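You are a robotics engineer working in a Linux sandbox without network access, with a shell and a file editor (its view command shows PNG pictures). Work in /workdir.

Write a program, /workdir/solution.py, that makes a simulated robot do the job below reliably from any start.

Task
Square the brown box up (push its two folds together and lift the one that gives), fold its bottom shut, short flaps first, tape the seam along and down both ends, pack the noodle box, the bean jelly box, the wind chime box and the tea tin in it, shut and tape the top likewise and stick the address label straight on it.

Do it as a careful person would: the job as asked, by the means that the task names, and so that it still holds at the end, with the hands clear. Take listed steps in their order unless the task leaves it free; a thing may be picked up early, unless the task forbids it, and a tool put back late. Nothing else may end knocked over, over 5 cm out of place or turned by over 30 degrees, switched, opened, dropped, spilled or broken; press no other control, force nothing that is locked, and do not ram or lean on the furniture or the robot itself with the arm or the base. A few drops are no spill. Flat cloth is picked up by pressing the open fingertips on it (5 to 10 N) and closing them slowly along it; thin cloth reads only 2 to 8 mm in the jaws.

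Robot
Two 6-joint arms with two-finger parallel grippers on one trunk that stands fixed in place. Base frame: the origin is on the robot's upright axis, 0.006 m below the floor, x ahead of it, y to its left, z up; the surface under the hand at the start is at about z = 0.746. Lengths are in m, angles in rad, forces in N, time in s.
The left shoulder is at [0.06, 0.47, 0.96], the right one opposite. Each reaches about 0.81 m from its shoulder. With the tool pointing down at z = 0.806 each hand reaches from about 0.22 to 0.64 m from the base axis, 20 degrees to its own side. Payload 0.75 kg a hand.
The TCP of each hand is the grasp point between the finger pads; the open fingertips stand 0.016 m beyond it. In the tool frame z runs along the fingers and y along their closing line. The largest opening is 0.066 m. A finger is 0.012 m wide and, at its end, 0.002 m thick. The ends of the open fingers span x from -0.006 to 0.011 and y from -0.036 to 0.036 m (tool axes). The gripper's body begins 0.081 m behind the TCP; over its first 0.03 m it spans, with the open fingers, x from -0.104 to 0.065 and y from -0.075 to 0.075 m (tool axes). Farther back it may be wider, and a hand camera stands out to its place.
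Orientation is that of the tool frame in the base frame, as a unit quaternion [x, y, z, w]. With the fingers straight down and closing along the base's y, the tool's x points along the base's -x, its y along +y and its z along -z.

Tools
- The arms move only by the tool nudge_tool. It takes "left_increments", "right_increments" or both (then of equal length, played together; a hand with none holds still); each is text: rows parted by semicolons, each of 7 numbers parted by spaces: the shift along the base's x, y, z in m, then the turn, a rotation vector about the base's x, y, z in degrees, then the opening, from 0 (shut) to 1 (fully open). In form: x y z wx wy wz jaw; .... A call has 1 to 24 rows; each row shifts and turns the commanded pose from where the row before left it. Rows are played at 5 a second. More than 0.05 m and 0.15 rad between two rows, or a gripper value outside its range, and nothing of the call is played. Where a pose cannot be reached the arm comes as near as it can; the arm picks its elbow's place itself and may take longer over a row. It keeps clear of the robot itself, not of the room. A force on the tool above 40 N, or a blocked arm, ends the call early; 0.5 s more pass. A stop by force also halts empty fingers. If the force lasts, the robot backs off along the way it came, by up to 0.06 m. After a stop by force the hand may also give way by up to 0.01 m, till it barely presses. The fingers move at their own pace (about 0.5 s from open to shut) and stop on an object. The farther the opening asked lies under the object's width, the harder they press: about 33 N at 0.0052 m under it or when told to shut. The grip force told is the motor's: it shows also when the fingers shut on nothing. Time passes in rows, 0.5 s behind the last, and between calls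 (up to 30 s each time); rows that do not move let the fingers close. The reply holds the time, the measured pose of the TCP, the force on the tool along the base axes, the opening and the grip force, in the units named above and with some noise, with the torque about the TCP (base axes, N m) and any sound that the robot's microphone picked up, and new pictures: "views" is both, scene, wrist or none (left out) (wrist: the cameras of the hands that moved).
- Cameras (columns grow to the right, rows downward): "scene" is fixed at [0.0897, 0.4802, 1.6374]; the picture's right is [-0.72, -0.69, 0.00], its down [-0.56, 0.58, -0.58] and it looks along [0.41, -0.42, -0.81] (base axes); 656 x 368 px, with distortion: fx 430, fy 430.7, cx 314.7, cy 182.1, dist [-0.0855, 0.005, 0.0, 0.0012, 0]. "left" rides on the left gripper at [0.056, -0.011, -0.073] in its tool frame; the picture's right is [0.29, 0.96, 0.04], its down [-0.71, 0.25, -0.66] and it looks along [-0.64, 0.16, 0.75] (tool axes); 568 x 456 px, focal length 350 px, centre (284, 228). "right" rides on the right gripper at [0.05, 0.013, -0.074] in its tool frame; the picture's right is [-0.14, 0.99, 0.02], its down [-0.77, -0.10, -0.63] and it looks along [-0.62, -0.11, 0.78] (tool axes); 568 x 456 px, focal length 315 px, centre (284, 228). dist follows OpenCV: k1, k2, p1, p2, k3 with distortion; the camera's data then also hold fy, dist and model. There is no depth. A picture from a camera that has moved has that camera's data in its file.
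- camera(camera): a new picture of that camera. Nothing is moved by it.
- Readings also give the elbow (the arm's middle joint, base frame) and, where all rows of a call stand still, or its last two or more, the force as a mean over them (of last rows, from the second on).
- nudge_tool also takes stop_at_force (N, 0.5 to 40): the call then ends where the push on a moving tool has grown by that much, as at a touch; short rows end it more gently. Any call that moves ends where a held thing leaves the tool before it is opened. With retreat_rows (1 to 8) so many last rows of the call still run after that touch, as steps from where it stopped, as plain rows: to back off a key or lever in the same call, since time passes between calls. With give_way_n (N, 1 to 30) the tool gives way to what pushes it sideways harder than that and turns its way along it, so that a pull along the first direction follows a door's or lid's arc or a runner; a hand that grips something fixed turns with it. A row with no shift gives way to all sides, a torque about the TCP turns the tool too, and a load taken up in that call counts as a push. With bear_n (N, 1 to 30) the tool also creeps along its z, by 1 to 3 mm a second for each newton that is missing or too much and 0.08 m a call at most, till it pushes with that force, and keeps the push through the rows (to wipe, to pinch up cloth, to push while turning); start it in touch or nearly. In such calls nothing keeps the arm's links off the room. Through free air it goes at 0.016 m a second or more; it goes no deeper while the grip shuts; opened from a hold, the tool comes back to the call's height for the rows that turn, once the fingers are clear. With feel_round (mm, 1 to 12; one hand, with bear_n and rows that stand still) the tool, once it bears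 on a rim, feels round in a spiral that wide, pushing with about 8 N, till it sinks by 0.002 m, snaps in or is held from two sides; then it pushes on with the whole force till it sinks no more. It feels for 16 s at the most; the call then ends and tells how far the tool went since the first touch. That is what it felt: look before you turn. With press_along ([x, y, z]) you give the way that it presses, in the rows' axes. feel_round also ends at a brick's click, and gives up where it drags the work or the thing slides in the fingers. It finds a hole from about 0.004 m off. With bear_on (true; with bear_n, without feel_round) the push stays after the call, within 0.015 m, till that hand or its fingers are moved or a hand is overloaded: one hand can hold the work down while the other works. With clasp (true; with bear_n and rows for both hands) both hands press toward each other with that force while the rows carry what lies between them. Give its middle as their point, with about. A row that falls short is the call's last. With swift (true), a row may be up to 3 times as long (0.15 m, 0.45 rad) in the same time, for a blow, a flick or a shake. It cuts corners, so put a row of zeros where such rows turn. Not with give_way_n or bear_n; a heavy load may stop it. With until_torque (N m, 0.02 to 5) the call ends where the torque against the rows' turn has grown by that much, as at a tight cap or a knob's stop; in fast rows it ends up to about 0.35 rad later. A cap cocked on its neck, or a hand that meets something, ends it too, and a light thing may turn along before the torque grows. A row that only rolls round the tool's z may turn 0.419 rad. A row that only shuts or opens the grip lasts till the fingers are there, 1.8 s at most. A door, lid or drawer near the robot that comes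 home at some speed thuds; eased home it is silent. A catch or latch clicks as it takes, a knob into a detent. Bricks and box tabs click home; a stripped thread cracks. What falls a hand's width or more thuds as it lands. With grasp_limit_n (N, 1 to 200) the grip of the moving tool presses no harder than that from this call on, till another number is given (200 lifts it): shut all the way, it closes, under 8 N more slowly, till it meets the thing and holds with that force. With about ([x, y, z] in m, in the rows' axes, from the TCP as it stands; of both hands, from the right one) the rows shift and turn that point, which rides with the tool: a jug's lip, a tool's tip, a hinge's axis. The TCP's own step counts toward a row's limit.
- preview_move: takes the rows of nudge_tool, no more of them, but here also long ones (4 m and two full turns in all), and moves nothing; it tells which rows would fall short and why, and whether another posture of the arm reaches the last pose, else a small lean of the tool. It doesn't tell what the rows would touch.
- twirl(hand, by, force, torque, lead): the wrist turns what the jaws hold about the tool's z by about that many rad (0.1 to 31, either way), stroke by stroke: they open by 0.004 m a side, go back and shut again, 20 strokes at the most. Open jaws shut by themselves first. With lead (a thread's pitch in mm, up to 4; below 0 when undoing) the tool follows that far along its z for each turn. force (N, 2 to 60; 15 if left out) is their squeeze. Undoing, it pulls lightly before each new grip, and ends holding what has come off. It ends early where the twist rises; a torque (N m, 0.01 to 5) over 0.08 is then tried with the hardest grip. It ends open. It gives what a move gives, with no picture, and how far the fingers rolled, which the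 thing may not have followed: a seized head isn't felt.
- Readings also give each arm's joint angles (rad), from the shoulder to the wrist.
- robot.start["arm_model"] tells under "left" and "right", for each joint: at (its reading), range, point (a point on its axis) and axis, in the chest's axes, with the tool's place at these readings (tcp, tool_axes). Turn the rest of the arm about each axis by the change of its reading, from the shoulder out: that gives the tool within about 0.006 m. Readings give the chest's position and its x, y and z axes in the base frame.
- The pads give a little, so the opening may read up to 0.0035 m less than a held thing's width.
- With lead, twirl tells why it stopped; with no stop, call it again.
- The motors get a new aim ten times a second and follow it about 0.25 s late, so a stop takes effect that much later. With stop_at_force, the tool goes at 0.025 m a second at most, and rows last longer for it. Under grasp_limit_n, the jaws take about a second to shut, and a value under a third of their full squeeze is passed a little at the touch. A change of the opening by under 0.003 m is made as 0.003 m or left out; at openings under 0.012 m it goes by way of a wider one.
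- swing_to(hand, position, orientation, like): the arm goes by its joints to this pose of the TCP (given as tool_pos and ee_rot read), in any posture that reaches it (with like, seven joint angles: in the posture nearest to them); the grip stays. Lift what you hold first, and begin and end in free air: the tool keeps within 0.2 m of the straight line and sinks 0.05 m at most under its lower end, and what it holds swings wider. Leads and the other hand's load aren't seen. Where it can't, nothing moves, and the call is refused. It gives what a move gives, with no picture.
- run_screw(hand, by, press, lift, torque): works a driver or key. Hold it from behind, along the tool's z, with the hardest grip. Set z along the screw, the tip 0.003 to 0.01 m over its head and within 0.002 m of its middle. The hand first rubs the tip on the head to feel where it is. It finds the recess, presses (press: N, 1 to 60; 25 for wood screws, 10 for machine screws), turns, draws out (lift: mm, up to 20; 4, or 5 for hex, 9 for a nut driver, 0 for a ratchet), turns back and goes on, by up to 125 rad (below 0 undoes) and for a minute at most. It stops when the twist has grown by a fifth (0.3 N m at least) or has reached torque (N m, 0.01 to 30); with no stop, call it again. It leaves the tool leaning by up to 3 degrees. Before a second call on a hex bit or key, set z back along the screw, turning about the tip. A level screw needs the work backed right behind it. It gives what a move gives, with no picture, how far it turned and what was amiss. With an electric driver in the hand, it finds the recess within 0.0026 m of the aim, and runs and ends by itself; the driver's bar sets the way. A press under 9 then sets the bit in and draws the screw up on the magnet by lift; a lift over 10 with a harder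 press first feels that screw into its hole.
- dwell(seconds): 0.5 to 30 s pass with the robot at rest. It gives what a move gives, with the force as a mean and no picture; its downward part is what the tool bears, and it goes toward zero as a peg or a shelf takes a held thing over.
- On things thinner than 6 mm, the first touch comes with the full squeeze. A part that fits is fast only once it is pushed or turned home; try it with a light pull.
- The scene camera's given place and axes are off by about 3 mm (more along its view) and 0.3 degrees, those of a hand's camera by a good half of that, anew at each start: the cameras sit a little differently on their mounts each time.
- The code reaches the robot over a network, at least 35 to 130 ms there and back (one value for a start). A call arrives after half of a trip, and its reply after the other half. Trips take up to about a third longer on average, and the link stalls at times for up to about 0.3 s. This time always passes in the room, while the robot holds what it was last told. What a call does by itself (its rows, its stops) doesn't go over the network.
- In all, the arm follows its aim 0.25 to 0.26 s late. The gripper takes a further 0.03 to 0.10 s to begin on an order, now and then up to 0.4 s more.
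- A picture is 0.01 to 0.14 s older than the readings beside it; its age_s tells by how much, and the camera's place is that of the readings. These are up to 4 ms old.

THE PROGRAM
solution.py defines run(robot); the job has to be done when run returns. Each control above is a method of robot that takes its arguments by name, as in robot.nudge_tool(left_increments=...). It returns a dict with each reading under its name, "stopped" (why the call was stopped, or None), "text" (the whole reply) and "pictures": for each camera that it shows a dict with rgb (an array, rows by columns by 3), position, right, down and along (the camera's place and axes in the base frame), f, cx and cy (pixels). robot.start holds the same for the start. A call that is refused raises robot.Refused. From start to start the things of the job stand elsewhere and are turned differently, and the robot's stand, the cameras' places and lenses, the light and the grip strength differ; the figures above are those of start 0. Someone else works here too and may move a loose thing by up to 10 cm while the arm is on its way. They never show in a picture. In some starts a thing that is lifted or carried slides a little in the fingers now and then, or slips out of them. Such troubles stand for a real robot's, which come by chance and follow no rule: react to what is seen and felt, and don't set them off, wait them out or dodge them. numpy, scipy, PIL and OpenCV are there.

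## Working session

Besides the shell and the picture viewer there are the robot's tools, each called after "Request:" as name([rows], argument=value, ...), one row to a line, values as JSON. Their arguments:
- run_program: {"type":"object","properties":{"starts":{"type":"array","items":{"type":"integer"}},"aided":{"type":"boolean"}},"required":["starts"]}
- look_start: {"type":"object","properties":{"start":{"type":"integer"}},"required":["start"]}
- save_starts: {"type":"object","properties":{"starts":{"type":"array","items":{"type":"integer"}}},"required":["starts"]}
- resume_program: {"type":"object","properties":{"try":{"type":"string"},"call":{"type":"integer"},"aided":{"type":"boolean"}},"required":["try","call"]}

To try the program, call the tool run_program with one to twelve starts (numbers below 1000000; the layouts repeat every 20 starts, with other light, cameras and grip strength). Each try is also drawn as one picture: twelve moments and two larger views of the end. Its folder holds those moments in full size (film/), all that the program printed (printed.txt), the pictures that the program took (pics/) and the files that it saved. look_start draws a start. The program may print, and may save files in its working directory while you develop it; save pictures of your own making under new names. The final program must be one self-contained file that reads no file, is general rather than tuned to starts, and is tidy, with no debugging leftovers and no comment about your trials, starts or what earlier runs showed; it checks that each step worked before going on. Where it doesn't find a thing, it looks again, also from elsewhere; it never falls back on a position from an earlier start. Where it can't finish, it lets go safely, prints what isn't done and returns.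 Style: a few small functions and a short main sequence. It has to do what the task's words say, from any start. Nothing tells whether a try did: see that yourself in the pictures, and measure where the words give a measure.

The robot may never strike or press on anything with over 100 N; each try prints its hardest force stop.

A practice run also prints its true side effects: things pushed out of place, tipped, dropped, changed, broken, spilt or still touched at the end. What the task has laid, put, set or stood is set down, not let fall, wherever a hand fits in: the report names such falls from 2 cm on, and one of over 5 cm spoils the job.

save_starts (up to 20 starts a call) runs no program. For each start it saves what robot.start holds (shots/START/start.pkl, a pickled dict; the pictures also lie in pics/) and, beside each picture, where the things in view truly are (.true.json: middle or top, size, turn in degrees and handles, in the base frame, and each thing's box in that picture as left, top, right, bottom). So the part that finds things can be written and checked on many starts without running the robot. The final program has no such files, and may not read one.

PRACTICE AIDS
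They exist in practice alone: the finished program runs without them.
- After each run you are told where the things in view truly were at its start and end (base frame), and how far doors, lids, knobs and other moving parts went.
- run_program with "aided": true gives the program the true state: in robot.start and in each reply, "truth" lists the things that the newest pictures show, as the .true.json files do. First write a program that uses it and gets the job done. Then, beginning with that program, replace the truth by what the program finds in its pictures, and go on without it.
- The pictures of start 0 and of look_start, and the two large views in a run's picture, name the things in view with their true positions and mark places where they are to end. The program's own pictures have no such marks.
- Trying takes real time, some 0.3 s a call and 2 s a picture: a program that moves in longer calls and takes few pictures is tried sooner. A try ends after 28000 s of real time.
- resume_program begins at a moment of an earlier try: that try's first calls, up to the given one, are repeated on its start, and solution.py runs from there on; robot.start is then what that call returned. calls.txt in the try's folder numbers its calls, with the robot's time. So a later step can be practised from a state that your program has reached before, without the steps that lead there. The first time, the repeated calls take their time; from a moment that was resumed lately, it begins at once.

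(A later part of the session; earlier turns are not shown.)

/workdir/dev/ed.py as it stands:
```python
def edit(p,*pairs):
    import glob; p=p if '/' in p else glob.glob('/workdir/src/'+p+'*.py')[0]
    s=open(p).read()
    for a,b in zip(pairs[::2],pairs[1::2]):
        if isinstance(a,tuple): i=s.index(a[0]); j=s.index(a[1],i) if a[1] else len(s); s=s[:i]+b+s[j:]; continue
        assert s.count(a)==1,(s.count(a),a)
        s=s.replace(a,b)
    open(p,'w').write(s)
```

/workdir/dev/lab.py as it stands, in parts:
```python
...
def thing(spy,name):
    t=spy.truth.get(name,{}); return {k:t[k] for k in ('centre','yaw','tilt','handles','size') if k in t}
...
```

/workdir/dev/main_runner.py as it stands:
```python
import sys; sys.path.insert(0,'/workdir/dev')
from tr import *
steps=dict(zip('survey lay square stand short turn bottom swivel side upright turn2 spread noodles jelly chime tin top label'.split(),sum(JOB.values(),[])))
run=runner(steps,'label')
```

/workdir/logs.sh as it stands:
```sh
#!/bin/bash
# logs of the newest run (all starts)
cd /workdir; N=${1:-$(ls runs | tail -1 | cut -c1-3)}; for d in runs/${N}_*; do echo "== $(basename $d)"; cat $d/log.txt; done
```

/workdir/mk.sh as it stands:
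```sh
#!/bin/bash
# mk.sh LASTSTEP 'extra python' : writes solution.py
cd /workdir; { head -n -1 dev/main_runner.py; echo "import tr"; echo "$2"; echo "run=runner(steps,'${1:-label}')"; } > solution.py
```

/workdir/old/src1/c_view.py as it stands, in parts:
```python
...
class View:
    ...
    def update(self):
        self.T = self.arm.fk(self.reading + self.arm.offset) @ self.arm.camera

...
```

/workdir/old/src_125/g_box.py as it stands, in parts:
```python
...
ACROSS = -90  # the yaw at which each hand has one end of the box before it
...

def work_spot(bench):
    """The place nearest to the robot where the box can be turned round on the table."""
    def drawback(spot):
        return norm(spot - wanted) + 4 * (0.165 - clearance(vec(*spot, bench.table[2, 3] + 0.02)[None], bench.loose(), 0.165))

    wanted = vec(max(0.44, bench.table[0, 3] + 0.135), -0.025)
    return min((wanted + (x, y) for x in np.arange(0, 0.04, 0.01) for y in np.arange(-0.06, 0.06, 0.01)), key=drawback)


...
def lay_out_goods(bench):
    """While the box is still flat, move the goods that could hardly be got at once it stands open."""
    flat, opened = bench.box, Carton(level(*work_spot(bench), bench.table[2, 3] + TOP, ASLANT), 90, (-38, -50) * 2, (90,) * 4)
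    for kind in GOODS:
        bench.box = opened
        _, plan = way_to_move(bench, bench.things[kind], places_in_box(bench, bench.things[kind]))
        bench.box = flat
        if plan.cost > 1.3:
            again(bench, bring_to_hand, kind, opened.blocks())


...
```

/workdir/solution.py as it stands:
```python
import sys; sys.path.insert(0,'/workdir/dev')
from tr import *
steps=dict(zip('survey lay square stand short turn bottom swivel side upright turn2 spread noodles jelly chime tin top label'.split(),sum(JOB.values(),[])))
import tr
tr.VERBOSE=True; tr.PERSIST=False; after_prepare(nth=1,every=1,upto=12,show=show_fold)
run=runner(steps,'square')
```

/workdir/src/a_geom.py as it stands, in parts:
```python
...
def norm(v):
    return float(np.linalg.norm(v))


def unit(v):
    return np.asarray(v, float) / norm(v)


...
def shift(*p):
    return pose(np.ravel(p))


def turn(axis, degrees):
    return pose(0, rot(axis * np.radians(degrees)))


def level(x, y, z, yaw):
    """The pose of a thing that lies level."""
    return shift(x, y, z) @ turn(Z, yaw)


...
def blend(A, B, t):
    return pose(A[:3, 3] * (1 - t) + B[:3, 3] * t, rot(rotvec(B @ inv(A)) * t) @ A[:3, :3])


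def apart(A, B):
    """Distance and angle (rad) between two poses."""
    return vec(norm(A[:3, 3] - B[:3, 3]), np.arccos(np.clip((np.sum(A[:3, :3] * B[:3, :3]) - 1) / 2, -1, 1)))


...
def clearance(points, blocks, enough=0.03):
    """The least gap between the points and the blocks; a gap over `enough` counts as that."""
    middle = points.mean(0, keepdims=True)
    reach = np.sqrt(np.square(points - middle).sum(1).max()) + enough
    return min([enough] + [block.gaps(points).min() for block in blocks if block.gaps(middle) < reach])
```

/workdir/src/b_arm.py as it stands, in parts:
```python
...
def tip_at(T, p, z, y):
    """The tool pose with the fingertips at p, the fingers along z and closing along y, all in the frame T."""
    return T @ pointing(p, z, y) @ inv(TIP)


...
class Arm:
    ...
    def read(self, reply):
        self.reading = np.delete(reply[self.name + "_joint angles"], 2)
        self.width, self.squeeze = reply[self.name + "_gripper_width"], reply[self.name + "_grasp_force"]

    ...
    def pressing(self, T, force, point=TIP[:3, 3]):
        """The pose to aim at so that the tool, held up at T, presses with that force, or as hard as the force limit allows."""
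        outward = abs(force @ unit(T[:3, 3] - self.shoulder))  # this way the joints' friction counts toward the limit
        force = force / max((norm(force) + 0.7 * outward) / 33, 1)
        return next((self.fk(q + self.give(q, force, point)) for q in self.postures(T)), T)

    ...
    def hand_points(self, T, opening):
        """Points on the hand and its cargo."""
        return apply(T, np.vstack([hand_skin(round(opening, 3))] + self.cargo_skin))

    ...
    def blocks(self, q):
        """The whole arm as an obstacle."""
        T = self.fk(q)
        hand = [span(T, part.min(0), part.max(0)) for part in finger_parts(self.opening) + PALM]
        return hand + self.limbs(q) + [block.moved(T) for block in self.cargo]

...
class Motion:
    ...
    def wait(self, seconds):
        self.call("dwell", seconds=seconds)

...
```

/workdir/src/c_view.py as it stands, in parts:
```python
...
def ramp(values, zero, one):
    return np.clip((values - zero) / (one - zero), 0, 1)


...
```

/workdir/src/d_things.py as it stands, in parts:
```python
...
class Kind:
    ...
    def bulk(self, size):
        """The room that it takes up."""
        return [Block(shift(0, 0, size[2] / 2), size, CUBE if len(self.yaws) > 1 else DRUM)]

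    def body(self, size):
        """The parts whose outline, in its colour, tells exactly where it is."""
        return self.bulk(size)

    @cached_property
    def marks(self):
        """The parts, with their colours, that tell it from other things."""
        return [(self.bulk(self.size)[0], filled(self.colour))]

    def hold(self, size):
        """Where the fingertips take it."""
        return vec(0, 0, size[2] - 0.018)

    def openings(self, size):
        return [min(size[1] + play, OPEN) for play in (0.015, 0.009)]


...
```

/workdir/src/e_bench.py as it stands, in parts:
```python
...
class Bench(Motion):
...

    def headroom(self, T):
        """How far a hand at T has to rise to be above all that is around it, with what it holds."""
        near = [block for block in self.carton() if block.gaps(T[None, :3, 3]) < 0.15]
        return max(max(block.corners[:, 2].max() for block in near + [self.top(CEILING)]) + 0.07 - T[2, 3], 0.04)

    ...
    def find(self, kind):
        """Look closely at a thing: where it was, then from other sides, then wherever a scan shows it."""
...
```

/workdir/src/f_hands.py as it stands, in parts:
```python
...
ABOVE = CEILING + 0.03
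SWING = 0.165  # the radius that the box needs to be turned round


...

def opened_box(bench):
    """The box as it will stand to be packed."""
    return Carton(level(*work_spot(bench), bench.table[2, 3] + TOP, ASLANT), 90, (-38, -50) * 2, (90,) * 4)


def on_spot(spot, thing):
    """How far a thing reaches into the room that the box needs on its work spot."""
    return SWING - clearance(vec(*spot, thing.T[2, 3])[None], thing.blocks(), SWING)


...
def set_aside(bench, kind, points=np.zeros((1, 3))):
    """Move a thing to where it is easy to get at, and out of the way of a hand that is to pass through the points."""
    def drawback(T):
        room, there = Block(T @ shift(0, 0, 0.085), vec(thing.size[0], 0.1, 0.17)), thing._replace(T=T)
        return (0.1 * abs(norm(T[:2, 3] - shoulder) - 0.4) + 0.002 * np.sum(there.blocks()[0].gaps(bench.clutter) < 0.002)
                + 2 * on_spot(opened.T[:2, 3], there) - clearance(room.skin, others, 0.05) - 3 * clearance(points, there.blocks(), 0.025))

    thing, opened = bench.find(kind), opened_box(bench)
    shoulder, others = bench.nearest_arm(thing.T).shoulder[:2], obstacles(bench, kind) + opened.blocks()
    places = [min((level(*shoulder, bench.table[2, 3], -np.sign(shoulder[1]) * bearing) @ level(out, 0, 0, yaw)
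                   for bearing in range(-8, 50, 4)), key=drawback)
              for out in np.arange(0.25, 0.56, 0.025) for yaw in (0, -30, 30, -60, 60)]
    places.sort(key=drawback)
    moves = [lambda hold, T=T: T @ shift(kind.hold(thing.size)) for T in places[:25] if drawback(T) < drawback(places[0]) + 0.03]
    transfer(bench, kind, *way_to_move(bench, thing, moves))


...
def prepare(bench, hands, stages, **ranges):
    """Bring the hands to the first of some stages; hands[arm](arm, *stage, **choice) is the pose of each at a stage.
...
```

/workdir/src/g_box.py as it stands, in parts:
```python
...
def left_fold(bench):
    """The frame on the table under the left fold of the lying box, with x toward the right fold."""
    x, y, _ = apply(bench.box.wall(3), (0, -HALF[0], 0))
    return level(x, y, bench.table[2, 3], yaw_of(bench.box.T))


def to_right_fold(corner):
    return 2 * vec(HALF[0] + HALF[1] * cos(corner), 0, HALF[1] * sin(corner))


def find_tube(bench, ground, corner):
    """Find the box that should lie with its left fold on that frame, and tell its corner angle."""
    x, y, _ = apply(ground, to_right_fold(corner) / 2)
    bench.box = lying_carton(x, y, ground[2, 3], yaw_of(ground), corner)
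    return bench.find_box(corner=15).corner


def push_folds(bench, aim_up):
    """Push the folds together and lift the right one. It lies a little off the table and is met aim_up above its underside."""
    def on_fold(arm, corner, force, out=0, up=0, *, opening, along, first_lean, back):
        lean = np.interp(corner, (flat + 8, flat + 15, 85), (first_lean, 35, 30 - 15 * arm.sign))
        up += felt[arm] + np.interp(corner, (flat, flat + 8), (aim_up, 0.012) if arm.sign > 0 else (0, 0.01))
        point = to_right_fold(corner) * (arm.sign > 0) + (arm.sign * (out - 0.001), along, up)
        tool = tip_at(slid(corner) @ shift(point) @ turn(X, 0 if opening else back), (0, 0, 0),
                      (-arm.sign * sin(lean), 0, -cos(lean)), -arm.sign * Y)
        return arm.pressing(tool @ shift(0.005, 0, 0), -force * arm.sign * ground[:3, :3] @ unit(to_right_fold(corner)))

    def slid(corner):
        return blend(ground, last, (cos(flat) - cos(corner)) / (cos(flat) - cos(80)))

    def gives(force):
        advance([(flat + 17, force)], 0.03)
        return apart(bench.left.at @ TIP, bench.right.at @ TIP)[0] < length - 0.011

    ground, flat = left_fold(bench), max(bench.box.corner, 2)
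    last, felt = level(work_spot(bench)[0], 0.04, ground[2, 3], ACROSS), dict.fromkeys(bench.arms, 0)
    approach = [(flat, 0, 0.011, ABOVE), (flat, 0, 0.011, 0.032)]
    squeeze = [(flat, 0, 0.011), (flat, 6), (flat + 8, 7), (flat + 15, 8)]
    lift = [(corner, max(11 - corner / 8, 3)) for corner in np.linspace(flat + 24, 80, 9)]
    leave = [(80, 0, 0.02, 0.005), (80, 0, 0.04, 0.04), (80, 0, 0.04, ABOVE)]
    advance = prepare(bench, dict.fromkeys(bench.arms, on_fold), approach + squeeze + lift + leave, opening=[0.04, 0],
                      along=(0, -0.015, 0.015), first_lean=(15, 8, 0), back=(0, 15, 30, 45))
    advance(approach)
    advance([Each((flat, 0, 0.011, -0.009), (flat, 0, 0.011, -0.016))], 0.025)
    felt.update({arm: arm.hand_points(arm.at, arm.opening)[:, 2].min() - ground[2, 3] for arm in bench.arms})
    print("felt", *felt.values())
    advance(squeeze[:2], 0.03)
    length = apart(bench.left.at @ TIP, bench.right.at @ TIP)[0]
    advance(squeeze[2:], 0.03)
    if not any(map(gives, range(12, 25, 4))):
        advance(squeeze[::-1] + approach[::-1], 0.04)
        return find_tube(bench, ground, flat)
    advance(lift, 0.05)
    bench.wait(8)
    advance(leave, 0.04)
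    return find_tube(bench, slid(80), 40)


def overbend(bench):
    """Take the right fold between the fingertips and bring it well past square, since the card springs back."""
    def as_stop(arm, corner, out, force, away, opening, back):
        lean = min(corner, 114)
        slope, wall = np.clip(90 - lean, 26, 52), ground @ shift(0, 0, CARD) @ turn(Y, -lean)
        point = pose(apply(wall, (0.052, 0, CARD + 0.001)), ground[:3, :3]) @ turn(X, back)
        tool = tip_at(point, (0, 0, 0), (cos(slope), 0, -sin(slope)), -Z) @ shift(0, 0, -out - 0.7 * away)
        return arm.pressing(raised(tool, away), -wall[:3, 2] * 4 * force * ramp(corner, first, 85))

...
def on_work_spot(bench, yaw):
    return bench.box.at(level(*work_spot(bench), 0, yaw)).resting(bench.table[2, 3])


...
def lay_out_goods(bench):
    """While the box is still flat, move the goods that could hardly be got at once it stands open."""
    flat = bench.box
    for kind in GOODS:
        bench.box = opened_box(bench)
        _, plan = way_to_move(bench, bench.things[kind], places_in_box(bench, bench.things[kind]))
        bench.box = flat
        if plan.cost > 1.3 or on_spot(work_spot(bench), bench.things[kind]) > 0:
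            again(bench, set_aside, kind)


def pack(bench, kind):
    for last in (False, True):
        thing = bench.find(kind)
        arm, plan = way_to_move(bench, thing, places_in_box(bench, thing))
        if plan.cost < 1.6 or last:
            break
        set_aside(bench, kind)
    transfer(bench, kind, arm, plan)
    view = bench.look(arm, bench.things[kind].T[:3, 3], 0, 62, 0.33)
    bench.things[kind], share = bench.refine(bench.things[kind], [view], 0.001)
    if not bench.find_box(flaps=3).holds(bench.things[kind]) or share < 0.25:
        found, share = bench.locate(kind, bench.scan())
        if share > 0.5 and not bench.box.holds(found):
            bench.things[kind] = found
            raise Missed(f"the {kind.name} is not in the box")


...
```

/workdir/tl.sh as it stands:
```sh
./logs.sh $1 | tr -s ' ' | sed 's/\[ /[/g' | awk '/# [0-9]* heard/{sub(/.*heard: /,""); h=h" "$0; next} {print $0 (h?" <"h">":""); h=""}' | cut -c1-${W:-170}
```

Request:
resume_program(try="129_start10", call=64, aided=true)

```text
start 10: the program ran to its end; ended at 160 s after 38 calls; force stops 0; side effects: gift box left is still touched; picture: runs/131_start10/film.png
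truly, at the start (base frame, m): brown box middle [0.423, -0.005, 0.751], turned -84.0 degrees; noodle box middle [0.492, 0.222, 0.766], turned -108.0 degrees; brown box inside top [0.379, -0.01, 0.833], turned -84.0 degrees; bean jelly box middle [0.552, 0.315, 0.765], turned 160.0 degrees; wind chime box middle [0.426, 0.322, 0.777], turned 64.0 degrees; tea tin middle [0.332, -0.329, 0.785], turned -91.0 degrees; address label middle [0.654, 0.238, 0.825], turned -100.0 degrees; brown box back bottom flap middle [0.348, -0.173, 0.761], turned to 0.0 degrees (shut 90.0, open 0.0); brown box front bottom flap middle [0.332, -0.014, 0.751], turned to 0.0 degrees (shut 90.0, open 0.0); brown box left bottom flap middle [0.332, 0.021, 0.758], turned to 0.0 degrees (shut 90.0, open 0.0); brown box back wall middle [0.439, -0.164, 0.761], turned to 178.0 degrees (shut 90.0, open 0.0); brown box left wall middle [0.419, 0.03, 0.758], turned to 2.0 degrees (shut 90.0, open 0.0); brown box back top flap middle [0.53, -0.155, 0.761], turned to 0.0 degrees (shut 90.0, open 0.0); brown box front top flap middle [0.514, 0.004, 0.751], turned to 0.0 degrees (shut 90.0, open 0.0); brown box left top flap middle [0.506, 0.039, 0.758], turned to 0.0 degrees (shut 90.0, open 0.0); label feeder middle [0.679, 0.234, 0.787], turned -100.0 degrees
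truly, at the end (base frame, m): brown box middle [0.427, -0.023, 0.751], turned -86.0 degrees; noodle box middle [0.492, 0.222, 0.766], turned -108.0 degrees; brown box inside top [0.382, -0.027, 0.833], turned -86.0 degrees; bean jelly box middle [0.552, 0.315, 0.765], turned 160.0 degrees; wind chime box middle [0.426, 0.322, 0.777], turned 64.0 degrees; tea tin middle [0.332, -0.329, 0.785], turned -91.0 degrees; address label middle [0.654, 0.238, 0.825], turned -100.0 degrees; brown box left wall middle [0.424, 0.012, 0.758], turned to 2.0 degrees (shut 90.0, open 0.0); brown box left bottom flap middle [0.337, 0.005, 0.758], turned to 0.2 degrees (shut 90.0, open 0.0); brown box left top flap middle [0.511, 0.018, 0.758], turned to -0.2 degrees (shut 90.0, open 0.0); brown box front bottom flap middle [0.336, -0.031, 0.751], turned to 0.1 degrees (shut 90.0, open 0.0); brown box front top flap middle [0.518, -0.016, 0.752], turned to 0.4 degrees (shut 90.0, open 0.0); brown box back wall middle [0.439, -0.183, 0.761], turned to 178.0 degrees (shut 90.0, open 0.0); brown box back bottom flap middle [0.348, -0.19, 0.761], turned to 0.0 degrees (shut 90.0, open 0.0); brown box back top flap middle [0.53, -0.176, 0.761], turned to 0.2 degrees (shut 90.0, open 0.0); red tape gun middle [0.447, -0.401, 0.779], turned 8.0 degrees
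truly, parts that move: brown box back bottom flap turns from 90 (shut) to 0 (open) degrees: 0 at the start, 0 to 0 on the way, 0 at the end; brown box front bottom flap turns from 90 (shut) to 0 (open) degrees: 0 at the start, 0 to 0.1 on the way, 0.1 at the end; brown box left bottom flap turns from 90 (shut) to 0 (open) degrees: 0 at the start, 0 to 0.2 on the way, 0.2 at the end; brown box back wall turns from 90 (shut) to 0 (open) degrees: 178 at the start, 178 to 178 on the way, 178 at the end; brown box left wall turns from 90 (shut) to 0 (open) degrees: 2 at the start, 2 to 2 on the way, 2 at the end; brown box back top flap turns from 90 (shut) to 0 (open) degrees: 0 at the start, 0 to 0.2 on the way, 0.2 at the end; brown box front top flap turns from 90 (shut) to 0 (open) degrees: 0 at the start, 0 to 0.4 on the way, 0.4 at the end; brown box left top flap turns from 90 (shut) to 0 (open) degrees: 0 at the start, -0.2 to 0 on the way, -0.2 at the end
```

```bash
cd /workdir && W=200 ./tl.sh | sed 's/ b\[[^]]*\] t\[[^]]*\]//'
```

```text
== 131_start10
 plan left 0.05 open=0.04 alon=0 firs=15 back=0 
 plan right 0.08 open=0.04 alon=0 firs=0 back=0 
 1/2 #69 c=2.0 fold [0.411 0.109] z [3. 9.2] tips-fold [-9.5 2.2 113.3] e[1. 0. -1.] [11. 4.2 113.9] e[0. -0. -1.] F [9, -6] tilt -0.00
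 2/2 #72 c=2.0 fold [0.411 0.109] z [3. 9.2] tips-fold [-9.4 1.9 30.1] e[0. -0. -1.] [11.4 3.2 32.8] e[-1. -1. 1.] F [-2, 1] tilt -0.00
 1/1 #75 c=2.0 fold [0.411 0.109] z [3. 9.2] tips-fold [-7.1 2.4 1.4] e[1. -2. 11.] [11.3 5.2 -8.8] e[1. -1. 8.] F [4, -1] tilt -0.00
 > felt -0.0007 -0.002
 1/2 #78 c=2.0 fold [0.411 0.109] z [3. 9.2] tips-fold [-7.5 1.8 1.3] e[1. -2. 3.] [10.8 2.2 -4. ] e[-2. -0. -2.] F [-7, 2] tilt -0.00
 2/2 #81 c=2.0 fold [0.412 0.109] z [3.6 9. ] tips-fold [1.7 0.9 0.5] e[4. 8. -1.] [0.3 1.6 -0.8] e[4. -12. 0.] F [22, -17] tilt 0.00
 1/2 #84 c=2.0 fold [0.41 0.109] z [5.4 37.9] tips-fold [1.4 0.9 1.2] e[3. 11. -9.] [-0.1 2.2 -0.6] e[4. -13. -3.] F [11, -10] tilt -0.00
 2/2 #87 c=2.0 fold [0.412 0.1 ] z [3. 9.2] tips-fold [7.1 -3.8 14.8] e[1. -2. 1.] [-27.2 -0.4 50.5] e[-0. 0. 0.] F [-6, 2] tilt -0.00
 1/1 #90 c=2.0 fold [0.412 0.1 ] z [3. 9.2] tips-fold [12.6 -6.8 17.6] e[1. -2. 1.] [-35.2 -5.6 53.9] e[-2. 0. -2.] F [3, 0] tilt -0.00
 1/9 #93 c=2.0 fold [0.412 0.1 ] z [3. 9.2] tips-fold [11.4 -1.4 12.8] e[1. -1. -1.] [-31.8 -1.5 73.1] e[0. 1. -0.] F [7, 0] tilt -0.00
 2/9 #96 c=2.0 fold [0.413 0.099] z [3. 9.1] tips-fold [14.6 0.1 12.7] e[1. -1. -1.] [-34.2 -2.1 88.4] e[0. -0. -1.] F [7, -2] tilt -0.00
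 3/9 #99 c=2.0 fold [0.415 0.096] z [3. 9.1] tips-fold [16.1 0.7 12.9] e[1. -1. -1.] [-41.2 -2.1 104.9] e[0. -0. 0.] F [7, 0] tilt 0.00
 4/9 #102 c=2.0 fold [0.418 0.091] z [3. 9.1] tips-fold [17.9 2.3 14.2] e[2. -1. 1.] [-50.7 -2.6 116.5] e[0. 0. -2.] F [8, 0] tilt 0.00
FAIL Trouble('trace over') square_up:105><genexpr>:105>push_folds:59>advance:192
```

```bash
cd /workdir && python3 - <<'E'
import sys; sys.path.insert(0,'dev')
from ed import edit
edit('g',('def push_folds','def overbend'),'''def push_folds(bench, aim_up):
    """Push the folds together and lift the right one, which lies a little off the table.

    The box gives only to a push right on the creases, so the hands first feel for the table. aim_up shifts the right hand's push.
    """
    def on_fold(arm, rise, force, out=0, up=0, *, opening, along, first_lean, back):
        leans, ups = ((first_lean, first_lean, 35, 35, 30, 15), (aim_up, *[0.012] * 5)) if arm is bench.right else \\
            ((first_lean, first_lean, 25, 25, 35, 45), (*[-0.005] * 4, 0.01, 0.01))
        lean, higher = (np.interp(rise, (0, 8, 15, 17, 35, 80), values) for values in (leans, ups))
        across = to_right_fold(flat + rise)
        point = across * (arm is bench.right) + (arm.sign * (out - 0.001), along, felt[arm] + higher + up)
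        tool = tip_at(slid(rise) @ shift(point) @ turn(X, 0 if opening else back), (0, 0, 0),
                      (-arm.sign * sin(lean), 0, -cos(lean)), -arm.sign * Y)
        return arm.pressing(tool @ shift(0.005, 0, 0), -force * arm.sign * slid(rise)[:3, :3] @ unit(across))

    def slid(rise):
        """The box is slid to its work spot as it opens."""
        return blend(ground, level(work_spot(bench)[0], 0.04, ground[2, 3], ACROSS), ramp(rise, 24, 80 - flat))

    def length():
        return apart(bench.left.at @ TIP, bench.right.at @ TIP)[0]

    def gives(force):
        advance([(17, force)], 0.03)
        print("gives", force, first_length - length(), [apart(arm.at, arm.aim)[0].round(3) for arm in bench.arms])
        return length() < first_length - 0.011

    ground, flat, felt = left_fold(bench), max(bench.box.corner, 2), dict.fromkeys(bench.arms, 0)
    approach = [(0, 0, 0.011, ABOVE), (0, 0, 0.011, 0.036)]
    squeeze = [(0, 0, 0.011), (0, 6), (8, 7), (15, 8)]
    lift = [(rise, max(11 - rise / 8, 3)) for rise in np.linspace(24, 80 - flat, 9)]
    leave = [(80 - flat, 0, out, up) for out, up in ((0.02, 0.005), (0.04, 0.04), (0.04, ABOVE))]
    advance = prepare(bench, dict.fromkeys(bench.arms, on_fold), approach + squeeze + lift + leave, opening=[0.04, 0],
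                      along=(0, -0.015, 0.015), first_lean=(15, 8, 0), back=(0, 15, 30, 45))
    advance(approach)
    advance([Each((0, 0, 0.011, -0.003), (0, 0, 0.011, -0.016))], 0.025)
    felt.update({arm: arm.hand_points(arm.at, arm.opening)[:, 2].min() - ground[2, 3] for arm in bench.arms})
    advance(squeeze[:2], 0.03)
    first_length = length()
    advance(squeeze[2:], 0.03)
    if not any(map(gives, range(12, 25, 4))) or length() < first_length - 0.033:
        advance([(8, 0, 0.011), *approach[::-1]], 0.04)
        return find_tube(bench, ground, flat)
    advance(lift, 0.05)
    bench.wait(8)
    advance(leave, 0.04)
    return find_tube(bench, slid(80), 40)


''')
edit('f',('def work_spot','def opened_box'),'')
edit('f','SWING = 0.165  # the radius that the box needs to be turned round\n','','*work_spot(bench)','*bench.work_spot','def on_spot(spot, thing)','def on_spot(bench, thing)','vec(*spot, thing.T','vec(*bench.work_spot, thing.T','on_spot(opened.T[:2, 3], there)','on_spot(bench, there)',
'thing, opened = bench.find(kind), opened_box(bench)','thing = bench.find(kind)','opened.blocks()','opened_box(bench).blocks()')
s=open('src/g_box.py').read().replace('on_spot(work_spot(bench),','on_spot(bench,').replace('work_spot(bench)','bench.work_spot'); open('src/g_box.py','w').write(s)
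edit('e','SPOTS = ','SWING = 0.165  # the radius that the box needs to be turned round\nSPOTS = ','    def headroom(','''    @cached_property
    def work_spot(self):
        """The place nearest to the robot where the box can be turned round on the table."""
        def drawback(spot):
            return norm(spot - wanted) - 4 * clearance(vec(*spot, self.table[2, 3])[None], self.things[LABEL].blocks(), SWING)

        wanted = vec(max(0.44, self.table[0, 3] + 0.135), -0.025)
        return min((wanted + (x, y) for x in np.arange(0, 0.04, 0.01) for y in np.arange(-0.06, 0.06, 0.01)), key=drawback)

    def headroom(''')
E
./mk.sh square 'tr.VERBOSE=True; tr.PERSIST=False; after_prepare(nth=1,every=1,upto=24,show=show_fold)'
```

```text
(no output)
```

Request:
resume_program(try="129_start10", call=64, aided=true)

```text
start 10: the program ran to its end; ended at 141 s after 15 calls; force stops 1, the hardest at 40 N; side effects: gift box is still touched; gift box back is still touched; picture: runs/132_start10/film.png
truly, at the start (base frame, m): brown box middle [0.423, -0.005, 0.751], turned -84.0 degrees; noodle box middle [0.492, 0.222, 0.766], turned -108.0 degrees; brown box inside top [0.379, -0.01, 0.833], turned -84.0 degrees; bean jelly box middle [0.552, 0.315, 0.765], turned 160.0 degrees; wind chime box middle [0.426, 0.322, 0.777], turned 64.0 degrees; tea tin middle [0.332, -0.329, 0.785], turned -91.0 degrees; address label middle [0.654, 0.238, 0.825], turned -100.0 degrees; brown box back bottom flap middle [0.348, -0.173, 0.761], turned to 0.0 degrees (shut 90.0, open 0.0); brown box front bottom flap middle [0.332, -0.014, 0.751], turned to 0.0 degrees (shut 90.0, open 0.0); brown box left bottom flap middle [0.332, 0.021, 0.758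], turned to 0.0 degrees (shut 90.0, open 0.0); brown box back wall middle [0.439, -0.164, 0.761], turned to 178.0 degrees (shut 90.0, open 0.0); brown box left wall middle [0.419, 0.03, 0.758], turned to 2.0 degrees (shut 90.0, open 0.0); brown box back top flap middle [0.53, -0.155, 0.761], turned to 0.0 degrees (shut 90.0, open 0.0); brown box front top flap middle [0.514, 0.004, 0.751], turned to 0.0 degrees (shut 90.0, open 0.0); brown box left top flap middle [0.506, 0.039, 0.758], turned to 0.0 degrees (shut 90.0, open 0.0); label feeder middle [0.679, 0.234, 0.787], turned -100.0 degrees
truly, at the end (base frame, m): noodle box middle [0.492, 0.222, 0.766], turned -108.0 degrees; brown box inside top [0.378, -0.006, 0.833], turned -84.0 degrees; bean jelly box middle [0.552, 0.315, 0.765], turned 160.0 degrees; wind chime box middle [0.426, 0.322, 0.777], turned 64.0 degrees; tea tin middle [0.332, -0.329, 0.785], turned -91.0 degrees; address label middle [0.654, 0.238, 0.825], turned -100.0 degrees; brown box right wall middle [0.443, -0.195, 0.754], turned to 2.0 degrees (shut 90.0, open 0.0); brown box left wall middle [0.418, 0.034, 0.758], turned to 2.0 degrees (shut 90.0, open 0.0); brown box back wall middle [0.439, -0.16, 0.761], turned to 178.0 degrees (shut 90.0, open 0.0); red tape gun middle [0.447, -0.401, 0.779], turned 8.0 degrees; brown box right bottom flap middle [0.356, -0.204, 0.754], turned to -0.0 degrees (shut 90.0, open 0.0); brown box left top flap middle [0.505, 0.043, 0.758], turned to 0.0 degrees (shut 90.0, open 0.0); brown box right top flap middle [0.529, -0.186, 0.754], turned to -0.0 degrees (shut 90.0, open 0.0); brown box left bottom flap middle [0.331, 0.025, 0.758], turned to 0.0 degrees (shut 90.0, open 0.0); brown box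 back bottom flap middle [0.348, -0.169, 0.761], turned to 0.0 degrees (shut 90.0, open 0.0); brown box back top flap middle [0.53, -0.15, 0.761], turned to 0.0 degrees (shut 90.0, open 0.0)
truly, parts that move: brown box back bottom flap turns from 90 (shut) to 0 (open) degrees: 0 at the start, 0 to 0 on the way, 0 at the end; brown box front bottom flap turns from 90 (shut) to 0 (open) degrees: 0 at the start, 0 to 0 on the way, 0 at the end; brown box left bottom flap turns from 90 (shut) to 0 (open) degrees: 0 at the start, 0 to 0 on the way, 0 at the end; brown box back wall turns from 90 (shut) to 0 (open) degrees: 178 at the start, 178 to 178 on the way, 178 at the end; brown box left wall turns from 90 (shut) to 0 (open) degrees: 2 at the start, 2 to 2 on the way, 2 at the end; brown box back top flap turns from 90 (shut) to 0 (open) degrees: 0 at the start, 0 to 0 on the way, 0 at the end; brown box front top flap turns from 90 (shut) to 0 (open) degrees: 0 at the start, 0 to 0 on the way, 0 at the end; brown box left top flap turns from 90 (shut) to 0 (open) degrees: 0 at the start, 0 to 0 on the way, 0 at the end
```

```bash
cd /workdir && W=200 ./tl.sh | sed 's/ b\[[^]]*\] t\[[^]]*\]//; s/ tilt.*//'
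```

```text
== 132_start10
 plan left 0.05 open=0.04 alon=0 firs=15 back=0 
 plan right 0.08 open=0.04 alon=0 firs=0 back=0 
 1/2 #69 c=2.0 fold [0.411 0.109] z [3. 9.1] tips-fold [-11. 1.8 107.7] e[0. 1. -2.] [11.1 4.2 114.9] e[0. -1. 0.] F [11, -7]
 2/2 #72 c=2.0 fold [0.411 0.109] z [3. 9.1] tips-fold [-8.8 1.6 29.2] e[0. -1. -1.] [10.3 3.6 36.9] e[-0. 0. 1.] F [-2, 2]
 1/1 #75 c=2.0 fold [0.411 0.109] z [3. 9.1] tips-fold [-7.4 1. 0.9] e[-0. -2. 10.] [11.2 4.3 -8.9] e[0. -1. 7.] F [6, -3]
 1/2 #78 c=2.0 fold [0.411 0.109] z [3. 9.1] tips-fold [-7.2 0.3 1.6] e[-1. -2. 8.] [11.4 1.3 -3.7] e[-2. -1. -1.] F [8, 1]
 # 79 stopped in row 4 (left hand): the force on the tool passed its limit at 40 N (the readings are from after the stop); the commanded pose is now the measured one
 ! 79 a move was cut short: stopped in row 4 (left hand): the force on the tool passed its limit at 40 N (the readings are from after the stop); the command
FAIL Blocked('a move was cut short: stopped in row 4 (left hand): the force on the tool passed its limit at 40 N (the readings are from after the stop); the commanded pose is now the measured one') sq
```

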